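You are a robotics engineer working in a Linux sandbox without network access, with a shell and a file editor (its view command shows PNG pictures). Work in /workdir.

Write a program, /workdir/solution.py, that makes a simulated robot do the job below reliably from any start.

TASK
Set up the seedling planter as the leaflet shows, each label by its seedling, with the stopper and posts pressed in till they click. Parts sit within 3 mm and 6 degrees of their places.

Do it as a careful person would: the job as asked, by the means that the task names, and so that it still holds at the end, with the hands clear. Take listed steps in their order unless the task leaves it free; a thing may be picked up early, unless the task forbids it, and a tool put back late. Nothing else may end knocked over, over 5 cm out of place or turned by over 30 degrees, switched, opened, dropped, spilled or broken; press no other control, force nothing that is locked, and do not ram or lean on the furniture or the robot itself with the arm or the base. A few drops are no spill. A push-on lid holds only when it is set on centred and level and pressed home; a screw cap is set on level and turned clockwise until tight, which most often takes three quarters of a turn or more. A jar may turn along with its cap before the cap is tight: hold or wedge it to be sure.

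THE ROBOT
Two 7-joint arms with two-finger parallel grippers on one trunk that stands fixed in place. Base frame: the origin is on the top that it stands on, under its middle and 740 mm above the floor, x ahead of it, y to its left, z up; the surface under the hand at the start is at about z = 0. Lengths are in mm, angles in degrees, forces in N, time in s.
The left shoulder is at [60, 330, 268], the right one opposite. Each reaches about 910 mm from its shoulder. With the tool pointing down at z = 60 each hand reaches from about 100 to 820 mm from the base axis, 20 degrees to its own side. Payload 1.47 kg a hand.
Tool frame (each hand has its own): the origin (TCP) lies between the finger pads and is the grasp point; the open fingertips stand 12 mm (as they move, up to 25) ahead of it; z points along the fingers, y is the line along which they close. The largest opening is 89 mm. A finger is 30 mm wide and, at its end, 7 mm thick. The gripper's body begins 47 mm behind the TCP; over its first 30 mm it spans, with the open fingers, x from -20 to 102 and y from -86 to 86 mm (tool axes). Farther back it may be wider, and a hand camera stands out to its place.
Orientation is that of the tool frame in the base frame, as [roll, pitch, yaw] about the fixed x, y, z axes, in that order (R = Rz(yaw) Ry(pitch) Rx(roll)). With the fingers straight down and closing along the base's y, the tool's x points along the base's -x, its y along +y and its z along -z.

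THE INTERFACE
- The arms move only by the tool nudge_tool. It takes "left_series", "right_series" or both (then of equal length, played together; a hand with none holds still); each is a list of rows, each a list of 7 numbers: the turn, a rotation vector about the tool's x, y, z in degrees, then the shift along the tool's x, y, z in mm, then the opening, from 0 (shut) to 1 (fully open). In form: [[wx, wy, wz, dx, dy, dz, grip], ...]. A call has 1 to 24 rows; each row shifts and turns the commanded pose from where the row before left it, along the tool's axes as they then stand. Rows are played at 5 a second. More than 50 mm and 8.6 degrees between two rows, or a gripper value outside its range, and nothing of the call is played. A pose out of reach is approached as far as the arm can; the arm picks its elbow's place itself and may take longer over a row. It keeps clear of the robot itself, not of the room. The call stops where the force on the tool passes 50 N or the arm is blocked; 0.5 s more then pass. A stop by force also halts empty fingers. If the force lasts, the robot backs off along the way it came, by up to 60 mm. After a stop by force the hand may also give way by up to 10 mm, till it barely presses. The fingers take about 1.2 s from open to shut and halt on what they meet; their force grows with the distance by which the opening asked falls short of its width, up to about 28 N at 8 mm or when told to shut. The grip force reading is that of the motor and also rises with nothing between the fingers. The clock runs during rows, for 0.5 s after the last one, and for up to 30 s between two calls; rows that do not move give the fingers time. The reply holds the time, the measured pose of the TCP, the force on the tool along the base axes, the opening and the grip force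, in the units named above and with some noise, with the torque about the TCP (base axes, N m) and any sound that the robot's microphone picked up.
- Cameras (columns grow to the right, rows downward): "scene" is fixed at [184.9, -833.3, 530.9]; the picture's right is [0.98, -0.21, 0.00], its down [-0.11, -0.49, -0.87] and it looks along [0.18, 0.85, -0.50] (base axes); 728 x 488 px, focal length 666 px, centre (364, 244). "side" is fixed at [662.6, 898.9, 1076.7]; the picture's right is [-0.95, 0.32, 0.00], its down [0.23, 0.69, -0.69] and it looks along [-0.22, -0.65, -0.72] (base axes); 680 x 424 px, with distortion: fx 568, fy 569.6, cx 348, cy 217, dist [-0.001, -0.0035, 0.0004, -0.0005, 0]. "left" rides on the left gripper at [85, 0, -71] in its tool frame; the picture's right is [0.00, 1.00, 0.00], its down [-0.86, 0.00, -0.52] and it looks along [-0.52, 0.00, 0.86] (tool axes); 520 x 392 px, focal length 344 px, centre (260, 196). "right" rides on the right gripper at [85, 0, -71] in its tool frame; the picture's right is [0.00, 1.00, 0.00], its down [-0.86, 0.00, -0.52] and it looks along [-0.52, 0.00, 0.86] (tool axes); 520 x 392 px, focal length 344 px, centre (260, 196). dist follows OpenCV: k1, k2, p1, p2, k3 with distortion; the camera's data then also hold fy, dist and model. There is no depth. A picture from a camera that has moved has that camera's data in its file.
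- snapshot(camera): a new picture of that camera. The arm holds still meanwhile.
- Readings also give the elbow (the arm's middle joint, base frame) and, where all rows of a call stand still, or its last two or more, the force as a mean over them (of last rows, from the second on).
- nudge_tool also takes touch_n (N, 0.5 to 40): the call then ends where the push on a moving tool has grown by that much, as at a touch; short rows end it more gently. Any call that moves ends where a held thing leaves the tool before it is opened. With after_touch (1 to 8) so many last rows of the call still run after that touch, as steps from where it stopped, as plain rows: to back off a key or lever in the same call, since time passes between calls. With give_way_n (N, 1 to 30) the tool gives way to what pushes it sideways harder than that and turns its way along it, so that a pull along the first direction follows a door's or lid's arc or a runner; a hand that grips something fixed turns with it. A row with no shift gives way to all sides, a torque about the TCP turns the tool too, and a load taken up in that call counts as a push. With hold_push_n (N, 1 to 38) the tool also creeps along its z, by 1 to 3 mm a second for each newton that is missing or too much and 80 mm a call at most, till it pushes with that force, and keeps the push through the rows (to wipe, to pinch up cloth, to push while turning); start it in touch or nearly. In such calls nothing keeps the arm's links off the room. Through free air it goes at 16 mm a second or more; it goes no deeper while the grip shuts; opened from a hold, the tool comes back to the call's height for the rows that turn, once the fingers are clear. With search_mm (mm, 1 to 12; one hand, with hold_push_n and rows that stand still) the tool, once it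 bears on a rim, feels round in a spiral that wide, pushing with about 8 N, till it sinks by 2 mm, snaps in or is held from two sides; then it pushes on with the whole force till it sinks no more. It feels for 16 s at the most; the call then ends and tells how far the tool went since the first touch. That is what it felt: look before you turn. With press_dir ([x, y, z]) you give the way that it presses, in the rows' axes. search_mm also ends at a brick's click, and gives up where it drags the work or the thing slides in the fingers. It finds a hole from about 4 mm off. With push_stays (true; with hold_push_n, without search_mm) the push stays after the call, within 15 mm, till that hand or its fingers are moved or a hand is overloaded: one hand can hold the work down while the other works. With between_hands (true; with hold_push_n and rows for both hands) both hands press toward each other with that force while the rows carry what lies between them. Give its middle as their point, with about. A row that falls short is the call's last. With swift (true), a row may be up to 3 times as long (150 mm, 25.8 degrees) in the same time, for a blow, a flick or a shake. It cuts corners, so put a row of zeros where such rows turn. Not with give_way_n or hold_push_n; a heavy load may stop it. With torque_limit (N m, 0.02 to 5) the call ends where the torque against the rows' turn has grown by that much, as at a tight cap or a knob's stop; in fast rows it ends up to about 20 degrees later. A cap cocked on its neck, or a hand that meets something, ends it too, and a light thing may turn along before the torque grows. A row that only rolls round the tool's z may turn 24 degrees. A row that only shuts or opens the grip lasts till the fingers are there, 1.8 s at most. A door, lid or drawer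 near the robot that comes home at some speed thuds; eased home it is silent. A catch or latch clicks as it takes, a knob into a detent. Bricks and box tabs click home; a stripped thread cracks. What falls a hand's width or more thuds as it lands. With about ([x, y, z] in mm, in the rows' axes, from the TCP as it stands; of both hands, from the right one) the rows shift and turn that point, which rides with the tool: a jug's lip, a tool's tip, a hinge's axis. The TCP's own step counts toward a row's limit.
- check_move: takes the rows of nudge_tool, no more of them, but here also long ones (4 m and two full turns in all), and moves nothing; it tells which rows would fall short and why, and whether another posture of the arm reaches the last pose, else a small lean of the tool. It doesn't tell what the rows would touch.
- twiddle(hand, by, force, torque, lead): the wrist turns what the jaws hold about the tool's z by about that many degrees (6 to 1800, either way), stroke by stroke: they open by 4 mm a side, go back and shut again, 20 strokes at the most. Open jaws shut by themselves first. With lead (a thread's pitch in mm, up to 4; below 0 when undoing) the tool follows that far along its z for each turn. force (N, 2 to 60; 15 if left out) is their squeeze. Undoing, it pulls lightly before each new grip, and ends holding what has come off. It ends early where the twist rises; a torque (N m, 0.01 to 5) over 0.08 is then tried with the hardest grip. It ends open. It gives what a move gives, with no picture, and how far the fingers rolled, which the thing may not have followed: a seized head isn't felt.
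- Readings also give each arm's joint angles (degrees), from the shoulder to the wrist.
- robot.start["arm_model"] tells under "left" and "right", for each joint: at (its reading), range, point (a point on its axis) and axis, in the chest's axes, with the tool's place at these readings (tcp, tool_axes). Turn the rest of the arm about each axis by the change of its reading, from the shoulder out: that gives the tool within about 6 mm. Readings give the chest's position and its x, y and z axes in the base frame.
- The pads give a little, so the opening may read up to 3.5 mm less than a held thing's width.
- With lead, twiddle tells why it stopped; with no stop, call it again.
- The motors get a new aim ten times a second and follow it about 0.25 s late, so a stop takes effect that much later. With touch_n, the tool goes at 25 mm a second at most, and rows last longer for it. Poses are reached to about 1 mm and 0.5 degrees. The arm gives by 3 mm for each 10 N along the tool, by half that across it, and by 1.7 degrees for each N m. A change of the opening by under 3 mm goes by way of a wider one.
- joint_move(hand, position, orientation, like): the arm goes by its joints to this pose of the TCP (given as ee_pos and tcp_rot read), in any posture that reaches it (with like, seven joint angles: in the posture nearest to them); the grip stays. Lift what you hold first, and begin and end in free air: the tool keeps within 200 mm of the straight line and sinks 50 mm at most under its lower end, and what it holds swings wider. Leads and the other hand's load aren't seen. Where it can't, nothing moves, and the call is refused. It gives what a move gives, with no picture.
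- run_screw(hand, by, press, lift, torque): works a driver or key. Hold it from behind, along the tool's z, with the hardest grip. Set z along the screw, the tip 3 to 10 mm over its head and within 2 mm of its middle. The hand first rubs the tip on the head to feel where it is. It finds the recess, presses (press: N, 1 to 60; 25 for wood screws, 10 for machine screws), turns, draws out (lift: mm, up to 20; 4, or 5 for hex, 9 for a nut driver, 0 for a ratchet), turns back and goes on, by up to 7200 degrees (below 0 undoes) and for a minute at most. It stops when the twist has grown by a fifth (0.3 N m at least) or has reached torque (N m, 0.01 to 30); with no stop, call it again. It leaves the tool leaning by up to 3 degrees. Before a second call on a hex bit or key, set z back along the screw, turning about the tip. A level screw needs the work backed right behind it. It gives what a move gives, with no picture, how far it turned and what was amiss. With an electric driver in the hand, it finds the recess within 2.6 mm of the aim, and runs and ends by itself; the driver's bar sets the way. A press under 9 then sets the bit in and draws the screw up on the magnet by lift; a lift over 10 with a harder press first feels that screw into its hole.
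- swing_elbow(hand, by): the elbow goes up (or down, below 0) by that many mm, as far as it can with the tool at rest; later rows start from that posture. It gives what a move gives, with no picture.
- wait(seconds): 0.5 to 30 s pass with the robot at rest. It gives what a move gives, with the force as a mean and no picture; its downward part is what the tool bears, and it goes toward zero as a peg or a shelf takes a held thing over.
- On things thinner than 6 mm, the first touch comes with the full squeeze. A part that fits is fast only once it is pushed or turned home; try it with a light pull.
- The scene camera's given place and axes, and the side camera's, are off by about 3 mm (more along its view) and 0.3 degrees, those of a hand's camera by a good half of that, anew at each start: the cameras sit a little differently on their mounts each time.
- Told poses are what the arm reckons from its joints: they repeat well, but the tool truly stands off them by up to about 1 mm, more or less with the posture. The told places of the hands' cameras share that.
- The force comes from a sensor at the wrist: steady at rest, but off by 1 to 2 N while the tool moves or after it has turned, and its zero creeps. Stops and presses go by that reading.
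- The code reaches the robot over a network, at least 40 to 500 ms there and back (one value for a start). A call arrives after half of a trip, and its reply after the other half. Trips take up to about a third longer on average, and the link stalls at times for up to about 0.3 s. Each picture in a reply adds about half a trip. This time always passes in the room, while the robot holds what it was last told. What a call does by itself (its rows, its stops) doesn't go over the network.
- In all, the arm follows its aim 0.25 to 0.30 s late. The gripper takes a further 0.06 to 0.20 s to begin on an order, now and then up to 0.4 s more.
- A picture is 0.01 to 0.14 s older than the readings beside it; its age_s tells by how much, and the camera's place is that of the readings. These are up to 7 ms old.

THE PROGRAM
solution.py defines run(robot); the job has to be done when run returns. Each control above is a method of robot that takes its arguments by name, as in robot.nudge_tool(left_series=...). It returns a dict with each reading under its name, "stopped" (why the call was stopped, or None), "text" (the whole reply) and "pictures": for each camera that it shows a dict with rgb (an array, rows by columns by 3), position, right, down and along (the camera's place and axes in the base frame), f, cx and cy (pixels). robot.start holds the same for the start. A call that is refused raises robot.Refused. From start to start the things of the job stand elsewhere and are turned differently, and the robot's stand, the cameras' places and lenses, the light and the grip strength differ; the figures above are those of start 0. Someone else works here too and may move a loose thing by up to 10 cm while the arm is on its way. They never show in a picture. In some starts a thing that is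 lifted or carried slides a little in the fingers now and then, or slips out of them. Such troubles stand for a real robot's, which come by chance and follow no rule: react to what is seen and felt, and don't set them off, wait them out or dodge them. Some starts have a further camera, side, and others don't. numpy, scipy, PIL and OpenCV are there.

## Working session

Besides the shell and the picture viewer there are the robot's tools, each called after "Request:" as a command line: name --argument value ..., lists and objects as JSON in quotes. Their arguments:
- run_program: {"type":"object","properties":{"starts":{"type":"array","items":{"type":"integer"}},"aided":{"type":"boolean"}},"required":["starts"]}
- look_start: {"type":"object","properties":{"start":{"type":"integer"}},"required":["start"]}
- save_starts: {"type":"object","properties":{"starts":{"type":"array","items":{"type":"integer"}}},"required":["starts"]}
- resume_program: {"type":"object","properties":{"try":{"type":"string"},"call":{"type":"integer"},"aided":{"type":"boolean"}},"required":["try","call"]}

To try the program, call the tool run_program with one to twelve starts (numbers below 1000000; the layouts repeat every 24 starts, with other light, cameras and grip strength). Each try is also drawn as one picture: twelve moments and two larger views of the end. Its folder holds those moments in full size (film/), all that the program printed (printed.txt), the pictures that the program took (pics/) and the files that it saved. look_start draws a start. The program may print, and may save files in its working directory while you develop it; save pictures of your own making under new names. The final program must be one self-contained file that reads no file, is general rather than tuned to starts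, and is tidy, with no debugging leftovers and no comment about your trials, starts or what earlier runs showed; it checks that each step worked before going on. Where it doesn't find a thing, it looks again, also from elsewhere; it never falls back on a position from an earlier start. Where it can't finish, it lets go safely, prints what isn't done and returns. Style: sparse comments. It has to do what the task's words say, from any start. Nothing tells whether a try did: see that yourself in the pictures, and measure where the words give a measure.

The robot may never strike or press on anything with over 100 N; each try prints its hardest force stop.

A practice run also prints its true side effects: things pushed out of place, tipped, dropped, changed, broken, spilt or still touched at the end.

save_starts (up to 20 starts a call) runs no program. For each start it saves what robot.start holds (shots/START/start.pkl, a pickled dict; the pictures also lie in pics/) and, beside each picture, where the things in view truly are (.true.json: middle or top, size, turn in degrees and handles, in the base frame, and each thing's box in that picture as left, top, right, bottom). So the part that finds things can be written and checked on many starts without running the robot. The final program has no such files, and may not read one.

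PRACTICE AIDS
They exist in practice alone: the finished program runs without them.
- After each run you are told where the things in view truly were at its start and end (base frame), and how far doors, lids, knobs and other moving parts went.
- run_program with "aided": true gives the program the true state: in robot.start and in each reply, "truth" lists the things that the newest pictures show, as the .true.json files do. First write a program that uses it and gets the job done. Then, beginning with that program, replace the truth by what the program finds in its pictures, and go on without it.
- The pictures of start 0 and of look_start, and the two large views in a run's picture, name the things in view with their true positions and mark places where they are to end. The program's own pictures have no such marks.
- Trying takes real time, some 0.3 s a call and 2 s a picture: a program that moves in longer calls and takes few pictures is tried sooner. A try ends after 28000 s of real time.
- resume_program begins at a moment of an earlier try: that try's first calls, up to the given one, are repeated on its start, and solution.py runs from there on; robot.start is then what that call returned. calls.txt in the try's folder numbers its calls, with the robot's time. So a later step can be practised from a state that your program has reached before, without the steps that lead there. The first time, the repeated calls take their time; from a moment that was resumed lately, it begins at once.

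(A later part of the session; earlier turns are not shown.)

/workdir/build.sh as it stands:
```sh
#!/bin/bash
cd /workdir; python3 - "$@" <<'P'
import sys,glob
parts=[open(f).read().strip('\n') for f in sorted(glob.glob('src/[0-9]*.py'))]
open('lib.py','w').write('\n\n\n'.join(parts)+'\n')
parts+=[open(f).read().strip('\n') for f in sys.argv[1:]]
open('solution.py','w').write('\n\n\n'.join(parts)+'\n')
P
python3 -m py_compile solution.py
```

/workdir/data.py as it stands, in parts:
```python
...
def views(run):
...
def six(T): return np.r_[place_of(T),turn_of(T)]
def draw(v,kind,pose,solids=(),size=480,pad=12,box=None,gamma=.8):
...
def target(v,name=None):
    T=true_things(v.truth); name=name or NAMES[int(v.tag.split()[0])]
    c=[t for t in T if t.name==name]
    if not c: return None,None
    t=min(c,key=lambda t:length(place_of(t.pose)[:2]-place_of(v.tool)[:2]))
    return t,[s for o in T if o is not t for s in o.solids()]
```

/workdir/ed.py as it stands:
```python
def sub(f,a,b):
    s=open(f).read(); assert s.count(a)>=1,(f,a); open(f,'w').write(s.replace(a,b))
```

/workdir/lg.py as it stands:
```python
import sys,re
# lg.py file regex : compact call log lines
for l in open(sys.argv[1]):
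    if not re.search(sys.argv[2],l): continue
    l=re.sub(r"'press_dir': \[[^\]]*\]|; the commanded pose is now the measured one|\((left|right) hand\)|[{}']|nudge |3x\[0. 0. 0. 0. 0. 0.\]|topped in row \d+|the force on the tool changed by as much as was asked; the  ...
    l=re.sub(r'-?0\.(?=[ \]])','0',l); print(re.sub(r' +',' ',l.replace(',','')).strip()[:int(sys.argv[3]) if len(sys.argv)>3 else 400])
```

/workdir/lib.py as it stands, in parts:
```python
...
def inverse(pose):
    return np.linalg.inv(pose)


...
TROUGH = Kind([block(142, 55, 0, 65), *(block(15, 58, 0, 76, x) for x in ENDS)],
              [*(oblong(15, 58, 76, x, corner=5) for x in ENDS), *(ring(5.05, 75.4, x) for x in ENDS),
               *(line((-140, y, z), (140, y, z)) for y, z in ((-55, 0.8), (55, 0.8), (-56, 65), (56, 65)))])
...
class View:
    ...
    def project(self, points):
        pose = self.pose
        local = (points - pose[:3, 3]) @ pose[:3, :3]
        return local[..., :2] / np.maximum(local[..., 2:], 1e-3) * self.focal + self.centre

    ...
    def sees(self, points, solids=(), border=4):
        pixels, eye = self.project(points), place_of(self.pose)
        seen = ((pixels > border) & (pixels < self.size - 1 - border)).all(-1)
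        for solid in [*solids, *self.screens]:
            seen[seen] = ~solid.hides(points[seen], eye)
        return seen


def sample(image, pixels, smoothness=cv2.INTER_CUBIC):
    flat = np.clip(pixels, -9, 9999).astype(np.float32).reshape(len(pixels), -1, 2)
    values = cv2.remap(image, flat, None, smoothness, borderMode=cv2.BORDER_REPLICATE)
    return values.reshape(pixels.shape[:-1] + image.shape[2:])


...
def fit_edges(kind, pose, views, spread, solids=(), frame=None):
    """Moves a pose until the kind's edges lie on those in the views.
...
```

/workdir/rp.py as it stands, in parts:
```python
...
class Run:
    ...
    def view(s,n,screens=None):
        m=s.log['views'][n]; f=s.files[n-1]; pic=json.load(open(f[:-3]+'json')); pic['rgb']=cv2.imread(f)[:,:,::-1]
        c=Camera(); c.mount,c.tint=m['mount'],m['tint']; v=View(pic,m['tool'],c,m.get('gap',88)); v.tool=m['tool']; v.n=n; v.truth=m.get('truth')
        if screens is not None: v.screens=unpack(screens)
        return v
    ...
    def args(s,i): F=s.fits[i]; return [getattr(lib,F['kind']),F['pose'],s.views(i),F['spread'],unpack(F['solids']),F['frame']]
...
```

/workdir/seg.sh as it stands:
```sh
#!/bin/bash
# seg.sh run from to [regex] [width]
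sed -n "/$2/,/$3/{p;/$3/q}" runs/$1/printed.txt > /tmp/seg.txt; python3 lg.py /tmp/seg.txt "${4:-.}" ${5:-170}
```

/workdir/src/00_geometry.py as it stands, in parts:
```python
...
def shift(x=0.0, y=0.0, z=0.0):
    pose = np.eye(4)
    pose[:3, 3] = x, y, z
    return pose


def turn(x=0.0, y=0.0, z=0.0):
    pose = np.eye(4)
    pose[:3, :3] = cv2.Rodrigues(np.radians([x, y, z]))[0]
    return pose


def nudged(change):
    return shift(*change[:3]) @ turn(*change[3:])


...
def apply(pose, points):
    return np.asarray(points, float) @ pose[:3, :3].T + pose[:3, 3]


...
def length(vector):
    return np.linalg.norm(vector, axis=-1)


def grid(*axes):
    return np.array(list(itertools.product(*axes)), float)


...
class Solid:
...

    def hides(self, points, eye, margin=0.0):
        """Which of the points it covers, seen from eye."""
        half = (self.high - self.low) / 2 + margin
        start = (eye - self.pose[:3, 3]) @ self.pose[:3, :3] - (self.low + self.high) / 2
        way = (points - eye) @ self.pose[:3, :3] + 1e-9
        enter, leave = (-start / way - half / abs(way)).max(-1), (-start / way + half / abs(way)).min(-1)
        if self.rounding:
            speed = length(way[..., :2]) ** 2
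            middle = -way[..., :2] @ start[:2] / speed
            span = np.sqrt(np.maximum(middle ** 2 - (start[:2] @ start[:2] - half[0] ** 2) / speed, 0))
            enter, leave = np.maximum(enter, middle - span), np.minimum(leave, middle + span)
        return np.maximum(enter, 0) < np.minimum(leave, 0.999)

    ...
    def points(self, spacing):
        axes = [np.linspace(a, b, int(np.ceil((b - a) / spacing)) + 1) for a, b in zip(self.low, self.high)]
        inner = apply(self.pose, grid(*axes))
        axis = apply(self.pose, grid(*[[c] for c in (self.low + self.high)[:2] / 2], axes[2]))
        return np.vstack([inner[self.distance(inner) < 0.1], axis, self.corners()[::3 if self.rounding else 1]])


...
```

View /workdir/v/a.png

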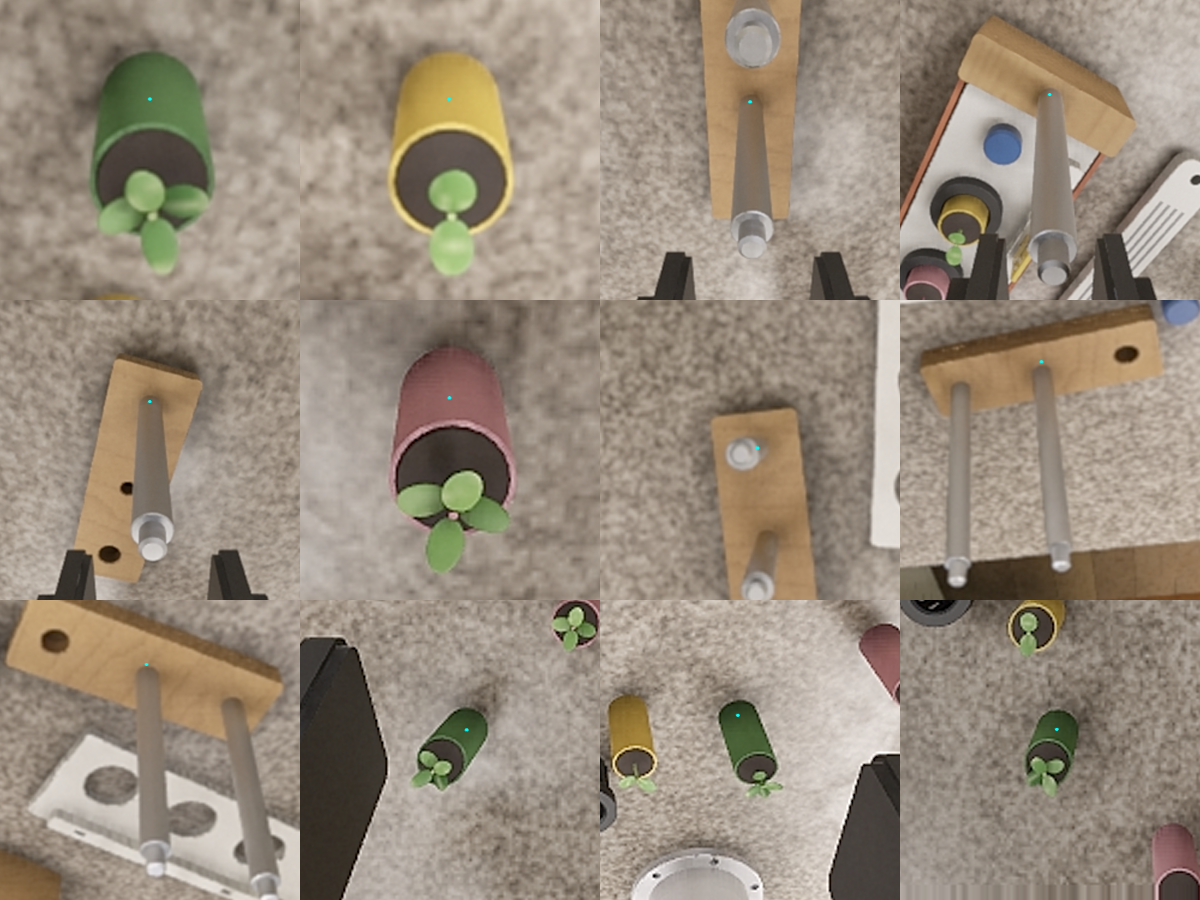

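```bash
cd /workdir && for s in 31 38; do grep -h "measure_load" runs/011_start$s/printed.txt | sed 's/FIT [0-9]* measure_load //; s/-\?0\. /0 /g; s/  */ /g' | paste - - | awk -F'\t' '{sub(/^[A-Z]* \[[0-9]*\] 4/,"",$2); print $1 " |" $2}' | awk 'NR%2==0 || /LABEL/' | head -22; done
```

```text
DECK [18] 0.6 [ 0.1 0.1 0 ] [0 0.1 0.4] 0.96 54 | [ 0.1 0.1 0 ] [0 0.1 0.4] 0.96 54
DECK [20] 0.6 [ 0.1 0.1 0 ] [0 0.1 0.4] 0.98 55 | [ 0.1 0.1 0 ] [0 0.1 0.4] 0.98 55
STOPPER [25] 0.6 [0.1 0.4 0.3] [-0.1 0.1 0 ] 0.79 27 | [0.3 0.4 0.2] [-0.4 0.8 0 ] 0.83 29
CUP [30] 0.6 [-0.1 0.3 0.2] [0.1 0 0 ] 0.76 38 | [-0.2 0.3 0.3] [ 0.2 -0.2 0 ] 0.78 39
CUP [35] 0.6 [-0.4 -0.2 0.1] [-0.1 0.2 0 ] 0.84 41 | [-0.5 -0.2 0.2] [-0.1 0.3 0 ] 0.82 40
CUP [40] 0.6 [-0.3 -1.3 0.4] [ 0.1 0.1 0 ] 0.61 28 | [-0.4 -1.4 0.6] [ 0.1 -0.2 -0.1] 0.61 28
SEEDLING [45] 0.6 [0.4 0.1 0.7] [ 0.1 -0.4 0 ] 0.9 27 | [0.4 0.1 0.8] [ 0.1 -0.5 0 ] 0.87 26
SEEDLING [50] 0.6 [-0.2 0 0.1] [0 -0.5 0 ] 0.79 19 | [-0.6 -0.1 0.7] [-0.1 -0.4 0 ] 0.81 21
SEEDLING [55] 0.6 [ 0 -0.1 0 ] [0 0.4 0 ] 0.75 18 | [-0.2 -0.2 2.3] [-0.1 -0.4 0 ] 0.92 24
DECK [29] 0.6 [-0.1 -0.1 0.1] [-0.6 0 0.1] 0.91 51 | [-0.1 -0.1 0 ] [-0.7 -0.1 0.1] 0.91 51
DECK [31] 0.6 [-0.1 -0.1 0.2] [-1. 0 -0.1] 0.89 50 | [-0.1 -0.1 0.1] [-1.1 0 -0.1] 0.89 50
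STOPPER [38] 0.6 [0.1 0.1 0.1] [ 0.1 0 0 ] 0.82 18 | [ 1.9 0.1 -0.7] [ 0.2 -4.3 0 ] 0.77 17
STOPPER [42] 0.6 [-0.3 -0.4 0 ] [0.2 0.2 0 ] 0.73 22 | [ 0.2 -0.3 -0.5] [ 1.7 1.4 0 ] 0.76 22
CUP [47] 0.6 [-0.5 -0.1 0.3] [-0.1 0.2 0 ] 0.76 38 | [-0.6 -0.1 0.4] [-0.1 0.2 0 ] 0.78 39
CUP [52] 0.6 [0 0.7 0.1] [-0.1 -0.4 0 ] 0.79 42 | [-0.1 0.7 0.2] [-0.1 -0.6 0.1] 0.81 43
CUP [57] 0.6 [-0.2 0.2 0.1] [ 0 0.2 0 ] 0.81 39 | [-0.2 0.2 0.2] [ 0 0.2 0 ] 0.83 40
SEEDLING [62] 0.6 [ 0 0.1 -0.1] [0 0.2 0 ] 0.96 25 | [ 0.1 0.1 -0.2] [ 0 0.3 0 ] 0.96 25
SEEDLING [67] 0.6 [0.1 0 0.6] [0 -0.4 0 ] 0.81 21 | [-1.2 -0.1 2.6] [-0.1 -0.1 0 ] 0.93 25
SEEDLING [72] 0.6 [-0.2 0.2 0.4] [ 0.1 -0.3 0 ] 0.8 20 | [-1.5 0.2 2.2] [ 0.1 0.1 0 ] 0.93 25
LABEL [76] 0.6 [-0.3 -0.1 -0.3] [-0.1 0.1 0.1] 0.75 12 | [-1.1 0.1 0.8] [0.1 0.7 0.5] 0.81 17
LABEL [77] 0.6 [-0.4 0.4 -0.2] [ 0.1 0.1 -0.1] 0.83 15 | [-1.3 0.1 1. ] [-1. 0.8 0 ] 0.76 13
LABEL [81] 0.6 [-0.4 0.1 0 ] [ 0.1 0.3 -0.1] 1.0 18 | [-0.8 0.5 0.4] [ 0.4 0.6 -1.3] 1.0 15
LABEL [82] 0.6 [-0.5 0.1 -0.6] [ 0.1 0 -0.2] 0.88 14 | [0.4 0.1 2.4] [0 7. -0.1] 0.94 17
LABEL [83] 0.6 [-0.5 0.1 -0.4] [ 0.1 0.1 -0.2] 0.75 12 | [0.4 0.1 2.2] [0 7.2 0 ] 0.89 16
LABEL [84] 0.6 [0 0 -0.2] [0 0.1 0 ] 0.94 17 | [-2.1 -0.1 3.3] [0.1 3. 0.2] 1.0 17
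LABEL [85] 0.6 [ 0 0.1 -0.1] [-0.1 0.1 0.1] 0.89 16 | [0 0.1 0.2] [-0.2 -1.2 0.1] 0.89 16
LABEL [89] 0.6 [ 0.1 0.1 -0.2] [-0.1 0 0 ] 0.94 17 | [ 0.2 0.2 -0.2] [-1.2 -0.7 -0.3] 1.0 17
LABEL [93] 0.6 [ 0 0.1 -0.1] [-0.1 -0.1 0 ] 0.89 16 | [0 0.2 0.2] [-1. -1.7 -0.3] 0.94 15
LABEL [97] 0.6 [ 0.1 0.1 0 ] [-0.1 -0.1 0 ] 0.94 17 | [ 0.2 0.2 -0.2] [-0.9 -1. -0.3] 1.0 16
LABEL [101] 0.6 [ 0.1 0.1 -0.1] [-0.1 -0.2 0 ] 0.94 17 | [ 0.1 0.2 0 ] [-0.7 -1.3 -0.2] 1.0 16
```

```bash
cd /workdir && export OMP_NUM_THREADS=1 && cp -r src old/src_011 && cat > t.py <<'E'
from ed import sub
sub('src/00_geometry.py','''    def hides(self, points, eye, margin=0.0):
        """Which of the points it covers, seen from eye."""
''','''    def hides(self, points, eye, margin=0.0):
        return self.met_at(points, eye, margin) < 0.999

    def met_at(self, points, eye, margin=0.0):
        """Where the rays from eye through the points meet it, as multiples of the way to the points."""
''')
sub('src/00_geometry.py','''        return np.maximum(enter, 0) < np.minimum(leave, 0.999)''','''        return np.where(np.maximum(enter, 0) < leave, enter, np.inf)''')
sub('src/00_geometry.py','''def nudged(change):
    return shift(*change[:3]) @ turn(*change[3:])
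''','''def nudged(changes):
    """Poses from rows of a shift and a rotation vector."""
    poses = np.zeros(changes.shape[:-1] + (4, 4)) + np.eye(4)
    poses[..., :3, 3] = changes[..., :3]
    poses[..., :3, :3] = Rotation.from_rotvec(changes[..., 3:], degrees=True).as_matrix()
    return poses
''')
E
python3 t.py; ./build.sh dev_log.py; cat > t.py <<'E'
from data import *
def metal(view):
    light=np.log(cv2.GaussianBlur(view.rgb,(0,0),0.8)/(view.camera.tint*view.grey[1])+0.04)
    dx,dy=np.gradient(light.mean(2))
    xx,xy,yy=(cv2.GaussianBlur(p,(0,0),2.5) for p in (dx*dx,dx*dy,dy*dy))
    co=np.hypot(xx-yy,2*xy); low=np.sqrt(np.maximum(xx+yy-co,0))
    return light,co/(xx+yy),low/np.median(low)
ims=[]
for run in ('008_start0','007_start16'):
  n=0
  for v in views(run):
    t,s=target(v,'lamp post')
    if v.tag=='survey' and t is not None and v.sees(apply(t.pose,[t.kind.middle]),border=70)[0] and n<2 and length(np.diff(v.project(apply(t.pose,[[0,0,0],[0,0,170]])),axis=0))[0]>60:
        n+=1
        light,co,low=metal(v); uv=v.project(apply(t.pose,grid([0],[0],range(40,150,10))))
        L=sample(light.astype(np.float32),uv); print(run,(L[:,0]-L[:,1]).mean().round(2),(L[:,1]-L[:,2]).mean().round(2),L.max(1).mean().round(2),sample(co.astype(np.float32),uv).mean(),sample(low.astype(np.float32),uv).mean(),np.median(co))
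        g=lambda a:np.dstack([(a.clip(0,1)*255).astype(np.uint8)]*3)
        ims.append(np.hstack([v.rgb[:,:,::-1].astype(np.uint8),g((co-.5)/.3),g((.8-low)/.3)]))
cv2.imwrite('v/a.png',cv2.resize(np.vstack(ims[:3]),None,fx=.7,fy=.7,interpolation=cv2.INTER_AREA))
E
rm -f v/a.png; python3 t.py
```

```text
008_start0 -0.0 -0.01 -0.12 0.85690665 0.4137724 0.5354062
008_start0 0.03 0.02 -0.23 0.8085461 0.2594249 0.47010893
007_start16 0.04 0.04 -0.3 0.9255704 0.45659724 0.6807597
007_start16 0.04 0.03 -0.14 0.9220162 0.1351641 0.49347395
```

View /workdir/v/a.png

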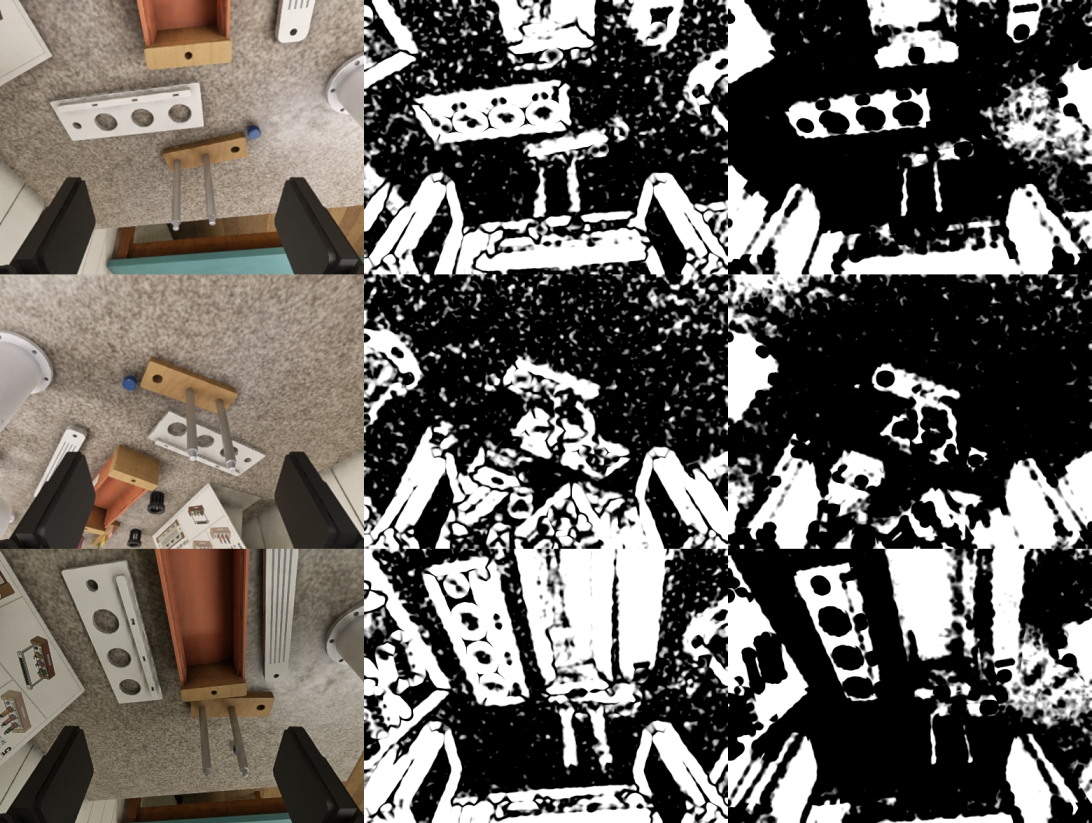

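```bash
cd /workdir && export OMP_NUM_THREADS=1 && grep -h REFUSED runs/011_start3[18]/printed.txt | sed 's/  */ /g' | sort | uniq -c | cut -c1-230; cat t_plan.py; grep -n "hand_over" -B16 -A12 runs/011_start38/printed.txt | python3 lg.py /dev/stdin . 185 | head -40
```

```text
      1  # REFUSED joint_move left [ 156.1 -106.2 402.1] [ 43. 3. 0. 133. 96. 112. 10.] it found no way there; nothing moved
      1  # REFUSED joint_move left [ 156.2 -106.2 402.1] [ 43. 3. 0. 133. 96. 112. 13.] it found no way there; nothing moved
      1  # REFUSED joint_move left [ 158.9 -105.6 402.1] [ 42. 3. 0. 133. 96. 112. -4.] it found no way there; nothing moved
      1  # REFUSED joint_move left [ 159. -105.6 402.1] [ 42. 3. 0. 133. 96. 112. 3.] it found no way there; nothing moved
      1  # REFUSED joint_move left [ 228.4 -240.4 219.7] [ 46. 29. 36. 85. -17. 72. 114.] it found no way there; nothing moved
      3  # REFUSED joint_move left [ 228.4 -240.5 184.8] [ 26. 48. 70. 87. -45. 78. 100.] it found no way there; nothing moved
      3  # REFUSED joint_move left [ 228.4 -240.5 184.8] [ 46. 30. 35. 89. -18. 67. 145.] it found no way there; nothing moved
      3  # REFUSED joint_move left [ 228.4 -240.5 184.8] [ 46. 30. 35. 89. -18. 67. 85.] it found no way there; nothing moved
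      5  # REFUSED joint_move left [ 228.4 -240.5 184.8] [ 74. 26. 0. 89. 0. 65. 104.] it found no way there; nothing moved
      5  # REFUSED joint_move left [ 228.4 -240.5 184.8] [ 74. 26. 0. 89. 0. 65. 134.] it found no way there; nothing moved
      5  # REFUSED joint_move left [ 228.4 -240.5 184.8] [74. 26. 0. 89. 0. 65. 74.] it found no way there; nothing moved
      4  # REFUSED joint_move left [300.1 -88.8 388.3] [ 43. 11. 0. 149. 144. 124. 17.] it found no way there; nothing moved
      2  # REFUSED joint_move left [300.1 -88.8 420.3] [ 43. 4. 1. 150. 147. 119. 21.] it found no way there; nothing moved
      4  # REFUSED joint_move left [300.3 -88.1 389. ] [ 40. 6. 0. 150. 138. 116. -116.] it found no way there; nothing moved
      1  # REFUSED joint_move left [300.3 -88.1 420.3] [ 40. -0. 0. 150. 141. 111. -112.] it found no way there; nothing moved
      8  # REFUSED joint_move left [300.5 -88.3 388.8] [ 40. 9. 0. 148. 138. 120. -72.] it found no way there; nothing moved
      2  # REFUSED joint_move left [300.5 -88.3 420.3] [ 40. 3. 1. 149. 140. 115. -68.] it found no way there; nothing moved
from lib import *
exec(open('dev_truth.py').read())
import pickle,tab,time,sys,types
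def body(s): return Body(types.SimpleNamespace(start=pickle.load(open(f'shots/{s}/start.pkl','rb'))))
if __name__=='__main__':
 for s in range(int(sys.argv[1]),24,2):
    b=body(s); things=true_things(tab.truth(s)); out=[]; t0=time.time()
    for th,host,seat in true_steps(things):
        sol=[x for t in things if t is not th for x in t.solids()]
        p=plan_carry(b.hands,th.kind,th.pose,host.pose@seat,sol)
        out.append(th.name.split()[-1][:2]+':'+(p[0].hand.name[0]+(p[1].hand.name[0] if p[0].hand is not p[1].hand else '')+f"{p[0].cost+p[1].cost:.0f}"+(f"/{p[1].grip.cost:.0f}" if p[1].grip.cost else '') if p else 'NONE'))
        th.host=host; th.local=seat
    print(s,' '.join(out),round(time.time()-t0),flush=True)
366- # 424.6 wait r [] -> [349.8 150.7 152.1] [-179.8 0.0 105.3] F[-0.3 -0.1 -0.1] T[0.01 -0.04 0.0] o17.0/27.8
367-FIT 43 measure_load STOPPER [38] 0.6 [0.1 0.1 0.1] [ 0.1 0 0 ] 0.82 18
368-FIT 44 measure_load STOPPER [38] 4 [ 1.9 0.1 -0.7] [ 0.2 -4.3 0 ] 0.77 17
369- # 426.6 l 1x[0 0 0 0 0 0] g42 -> [240.1 719.7 420.8] [-180.0 0.0 65.0] F[-0.2 0.2 -0.3] T[-0.02 -0.04 -0.01] o42.5/0.1
370- # 428.1 joint r [349.7 150.7 220.2] -> [349.3 150.7 220.3] [-179.7 0.0 105.3] F[0.0 0.1 -0.4] T[-0.02 0.0 -0.01] o17.0/28.4 [ 55. 18. 5. 95. -1. 67. -45.]
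371- # 429.8 joint r [169.9 110.2 200.3] -> [169.2 109.9 200.5] [-126.1 -7.9 84.4] F[-0.5 0.5 0.5] T[-0.12 -0.09 0.05] o17.0/28.2 [ 47. 15. 6. 114. 46. 84. -54.]
372- # 431.5 joint r [145.6 142.2 312.6] -> [145.6 142.1 312.4] [-77.2 -10.0 48.3] F[-0.5 1.2 0.6] T[-0.13 0.0 0.1] o17.0/27.8 [ 43. 11. 5. 132. 95. 101. -63.]
373- # 433.2 joint r [299.6 86.5 387. ] -> [299.7 86.6 387.6] [-45.0 -0.1 0.1] F[-1.0 1.5 1.2] T[-0.03 0.2 -0.05] o17.0/28.2 [ 42. 7. -1. 151. 143. 119. -71.]
374- # 435.9 joint l [299.8 182. 482.8] -> [299.5 181.7 483.2] [179.7 44.8 89.9] F[0.0 -0.1 0.0] T[0.03 0.0 -0.01] o42.5/0.1 [ -9. -42. 0 122. 46. 103. 91.]
375- # 437.0 wait l [] -> [299.8 182.0 483.2] [179.7 44.8 89.9] F[-0.1 0.0 0.1] T[0.02 -0.01 0.0] o42.5/0.2
376-PIC 39 right
377- # 438.1 wait l [] -> [299.8 182.0 483.2] [179.7 44.8 89.9] F[-0.1 0.0 0.1] T[0.02 -0.01 0.0] o42.5/0.1
378-FIT 45 measure_load STOPPER [39] 0.6 [-1. 0 -0.8] [0 -0.1 0 ] 0.64 14
379-FIT 46 measure_load STOPPER [39] 4 [-0.1 0 -0.7] [-0.4 -5.8 0 ] 0.91 20
380- # 439.2 wait l [] -> [299.8 182.0 483.2] [179.7 44.8 89.9] F[0.0 0.0 0.2] T[0.03 0.0 0.0] o42.5/0.0
381-PIC 40 left
382:FIT 47 hand_over STOPPER [40] 2 [-1.6 1.1 1.5] [0 0 0] 0.7 23
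383- # 442.1 l 11x[ -5.7 -0.6 -0.1 0.5 -10.9 49. ] g42 touch_n: 5 -> [290.7 147.4 447.3] [173.9 45.8 89.8] F[-0.1 0.4 -0.3] T[-0.06 -0.01 0.01] o42.5/0.1
384- # 443.2 wait l [] -> [290.8 147.5 447.5] [174.0 45.8 89.8] F[-0.1 0.2 -0.1] T[-0.03 -0.01 0.01] o42.5/0.1
385-PIC 41 left
386:FIT 48 hand_over STOPPER [41] 1 [-0.2 0.3 0.2] [ 0 0 0] 0.65 22
387- # 445.1 l 6x[ 0.1 0 0 0.1 -0.2 29.6] g42 touch_n: 5 -> [293.7 126.5 427.0] [174.0 45.8 89.8] F[-0.2 0.0 -0.3] T[-0.04 -0.02 0.03] o42.5/0.1
388- # 446.4 l 1x[0 0 0 0 0 0] g0 -> [293.7 126.6 427.0] [173.9 45.8 89.8] F[-0.1 0.1 -0.1] T[-0.03 -0.04 0.06] o25.9/27.6
389- # 447.4 r 1x[0 0 0 0 0 0] g26 -> [299.6 86.3 387.6] [-45.0 0.0 0.2] F[-1.2 1.6 0.7] T[0.01 0.22 -0.07] o26.3/0.1
390- # 450.6 l 13x[ 0 0 0 0 0 -120] g0 -> [281.8 211.2 510.5] [174.0 45.8 89.8] F[0.2 -0.2 0.3] T[0.06 0.03 -0.02] o25.9/28.0
391- # 452.4 joint r [402. -36.8 404.2] -> [402.3 -36.7 404.9] [-72.2 -5.8 15.8] F[-0.6 1.8 0.3] T[-0.06 0.1 0.03] o26.3/0.1 [ 13. 2. -8. 132. 95. 111. -47.]
392- # 454.1 joint r [ 458.8 -338.7 348.6] -> [459.2 -339.3 349.4] [-123.6 8.7 -4.7] F[-0.3 1.1 0.0] T[-0.18 0.03 -0.01] o26.3/0.1 [-26. -2. -3. 112. 47. 102. -24.]
393- # 456.6 joint r [ 240 -720 420.3] -> [240.7 -720.2 420.3] [-180.0 0.1 -64.9] F[-0.3 -0.2 0.2] T[-0.01 -0.03 0.01] o26.3/0.0 [-62. -7. -2. 92. 0 94. 0]
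394- # 458.9 joint l [430.7 72.5 382. ] -> [431.0 72.3 381.6] [160.9 11.8 8.2] F[0.2 -0.1 -0.3] T[0.0 0.03 -0.01] o25.9/27.9 [ 25. -7. -2. 102. 22. 85. 31.]
395- # 461.0 joint l [ 356.1 -211.1 154.4] -> [355.1 -211.6 153.8] [179.7 0.5 -89.8] F[-0.1 0.0 -0.1] T[-0.02 -0.02 0.0] o25.5/27.8 [ 62. 33. -1. 84. 0 64. -29.]
396- # 462.1 wait l [] -> [355.5 -211.4 154.3] [179.7 0.5 -89.7] F[0.4 -0.2 -0.1] T[0.02 0.06 -0.01] o25.5/28.2
397-PIC 42 left
398- # 463.2 wait l [] -> [355.5 -211.4 154.3] [179.7 0.5 -89.7] F[0.2 -0.2 -0.2] T[0.01 0.04 0.0] o25.5/27.3
```

```bash
cd /workdir && ./seg.sh 011_start38 "The deck is in place" "cannot meet" "joint|Setting" 400 | sed 's/ F\[.*\] o/ o/; s/-> \[[^]]*\]//; s/it found no.*//' | uniq | head -32; echo; ./seg.sh 011_start31 "FIT 62" "finds no way" "joint|Setting" 400 | sed 's/ F\[.*\] o/ o/; s/-> \[[^]]*\]//; s/it found no.*//' | uniq; grep "joint r" runs/011_start31/printed.txt | awk '$2<470' | tail -1 | cut -c1-250
```

```text
# 272.8 joint l [307.9 -97.3 280.3]  [177.9 0.1 -89.7] o33.7/0.0 [ 54. 4. 6. 103. 1. 74. -31.]
# 274.8 joint l [386.1 377.5 280.3]  [179.9 0.0 45.4] o33.7/0.1 [ -8. -29. 0 136. 0 74. 37.]
# 276.1 joint l [386.1 377.5 151.8]  [-179.8 0.0 45.2] o33.7/0.2 [ -8. -21. 0 151. 0 50 37.]
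# 299.6 joint l [387.3 377.6 280.3]  [179.8 -0.3 45.2] o17.8/27.6 [ -8. -29. 0 136. 0 73. 37.]
# 301.3 joint l [304.5 119.7 253.3]  [135.0 33.1 -6.1] o17.8/27.5 [ 8. -16. 0 140 46. 89. 1.]
# 302.9 joint l [256. -36.8 345.5]  [77.6 13.0 -34.3] o17.8/27.8 [ 20 -4. 3. 144. 92. 104. -36.]
# REFUSED joint_move left [300.5 -88.3 388.8] [ 40 9. 0 148. 138. 120 -72.] 
# 304.3 joint l [256.2 -37.2 420.2]  [77.7 13.0 -34.3] o17.8/28.1 [ 21. -13. 3. 142. 95. 104. -24.]
# REFUSED joint_move left [300.5 -88.3 420.3] [ 40 3. 1. 149. 140 115. -68.] 
# 306.4 joint l [262.6 12.1 355.1]  [127.1 -5.2 -55.4] o17.8/27.9 [ 25. -13. 3. 121. 48. 97. -36.]
# 308.1 joint l [413.4 113. 411.4]  [-178.5 -1.4 -79.3] o17.8/28.0 [ 30 -12. 2. 100 0 90 -48.]
# 309.8 joint l [238.2 -13.5 336.3]  [126.9 -17.2 -76.6] o17.8/28.0 [ 34. -5. 0 116. 46. 100 -56.]
# 311.5 joint l [192.9 -91.8 391.2]  [74.1 -21.3 -44.3] o17.8/27.9 [ 35. 2. 2. 132. 92. 110 -64.]
# REFUSED joint_move left [300.5 -88.3 388.8] [ 40 9. 0 148. 138. 120 -72.] 
# 313.7 joint l [218.1 -23.6 336.9]  [129.8 -24.9 -86.7] o17.8/27.8 [ 34. -5. 3. 116. 46. 100 -66.]
# 315.3 joint l [385.8 73.6 411.4]  [-178.1 -0.7 -106.0] o17.8/27.9 [ 37. -12. 1. 100 0 90 -68.]
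# 317.0 joint l [211.1 -26.2 336.3]  [130.8 -27.6 -90.2] o17.8/28.1 [ 39. -5. -1. 116. 46. 100 -69.]
# 318.7 joint l [176.5 -96.6 391.2]  [73.1 -27.7 -44.3] o17.8/28.2 [ 39. 2. 0 132. 92. 110 -71.]
# REFUSED joint_move left [300.5 -88.3 388.8] [ 40 9. 0 148. 138. 120 -72.] 
# REFUSED joint_move left [300.3 -88.1 389. ] [ 40 6. 0 150 138. 116. -116.] 
# 319.9 joint l [177.5 -96.8 420.3]  [73.2 -27.7 -44.4] o17.8/27.6 [ 39. -1. 0 131. 93. 110 -66.]
# REFUSED joint_move left [300.3 -88.1 420.3] [ 40 0 0 150 141. 111. -112.] 
# 321.9 joint l [207.9 -30.2 350.9]  [136.7 -36.2 -99.0] o17.8/28.0 [ 38. -7. 1. 115. 47. 100 -79.]
# 323.6 joint l [381. 67.6 411.4]  [-178.0 0.0 -130.1] o17.8/28.2 [ 35. -12. 3. 100 1. 90 -92.]
# 325.3 joint l [208.4 -29.8 338.7]  [150.7 -47.6 -120.1] o17.8/28.3 [ 38. -6. 1. 117. 46. 99. -99.]
# 326.9 joint l [175.3 -98.9 392. ]  [60.3 -62.9 -23.7] o17.8/27.7 [ 39. 0 0 133. 92. 107. -107.]
# REFUSED joint_move left [300.3 -88.1 389. ] [ 40 6. 0 150 138. 116. -116.] 
# 329.1 joint l [208. -30.4 339.3]  [161.6 -51.4 -134.4] o17.8/27.6 [ 38. -6. 2. 116. 46. 99. -109.]
# 331.0 joint l [379.9 66.2 411.4]  [-178.3 0.5 -151.1] o17.8/28.1 [ 39. -12. 0 100 0 90 -112.]
# 332.6 joint l [207.4 -30.2 338.7]  [165.7 -52.6 -139.9] o17.8/28.3 [ 41. -6. -2. 116. 46. 99. -113.]
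# 334.3 joint l [174.7 -99.1 392. ]  [50.7 -68.5 -13.3] o17.8/27.9 [ 42. 0 -2. 133. 92. 107. -114.]
# REFUSED joint_move left [300.3 -88.1 389. ] [ 40 6. 0 150 138. 116. -116.] 

# 438.6 joint r [ 594.1 -386.9 315.4]  [179.0 1.2 41.8] o61.6/0.1 [ -7. 12. 2. 88. -2. 80 -47.]
# 441.4 joint r [ 240 -720 420.1]  [179.9 0.0 -65.0] o61.6/0.1 [-63. -7. -2. 93. 0 94. 0]
# 443.2 joint l [531.4 490.5 351.8]  [-179.5 -0.2 43.3] o50.1/0.0 [-16. 4. -3. 92. 0 84. 25.]
# 445.8 joint l [551.6 75. 273. ]  [-179.8 -0.4 21.8] o50.1/0.0 [28. 15. 0 91. 0 74. 49.]
# REFUSED joint_move left [ 228.4 -240.5 184.8] [74. 26. 0 89. 0 65. 74.] 
# 448.7 joint l [ 228.4 -240.5 279.8]  [179.7 -0.1 0.3] o50.1/0.0 [72. 24. 2. 77. -1. 79. 74.]
# REFUSED joint_move left [ 228.4 -240.5 184.8] [74. 26. 0 89. 0 65. 74.] 
# 451.6 joint l [176.6 -68. 410.8]  [177.9 -0.4 0.2] o50.1/0.2 [ 70 -12. 3. 100 1. 90 73.]
# REFUSED joint_move left [ 228.4 -240.5 184.8] [74. 26. 0 89. 0 65. 74.] 
# 453.0 joint l [179.4 -67.1 410.8]  [177.9 -0.4 0.3] o50.1/0.1 [ 70 -12. 3. 100 1. 90 73.]
# 454.8 joint l [ 228.4 -240.3 349.7]  [179.9 -0.1 0.3] o50.1/0.0 [73. 27. 1. 61. 0 92. 74.]
# REFUSED joint_move left [ 228.4 -240.5 184.8] [74. 26. 0 89. 0 65. 74.] 
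Setting the basil seedling: the left arm finds no way to [ 228. -240 185.].
  # 441.4 joint r [ 240.  -720.   420.1]  -> [240.8, -719.3, 419.7] [179.9, 0.0, -65.0] F[3.2, 0.0, -2.6] T[0.0, 0.46, 0.02] o61.6/0.1 [-63.  -7.  -2.  93.  -0.  94.   0.] 
```

```bash
cd /workdir && export OMP_NUM_THREADS=1 && cat > t.py <<'E'
from rp import *
ims=[]
for s in ('24','31','38'):
    R=Run(s)
    for i,F in enumerate(R.fits):
        if F['kind']=='TROUGH' and F['who']=='measure' and len(F['views'])==3:
            a=R.args(i); full=fit_edges(*a); a[2]=a[2][2:]; one=fit_edges(*a); print(s,i,six(inverse(full[0])@one[0]),one[1:])
            ims.append(draw(a[2][0],TROUGH,one[0],a[4],380,box=(260,196,520))); break
cv2.imwrite('v/a.png',np.hstack(ims))
E
rm -f v/a.png; python3 t.py
```

```text
24 25 [ 0.11 -0.11  0.45 -0.04  0.03 -0.  ] (0.0, 0)
31 25 [-0.06  0.2  -0.3   0.02 -0.05 -0.09] (0.0, 0)
38 35 [-0.25 -0.63 -0.38 -0.    0.02 -0.01] (0.0, 0)
```

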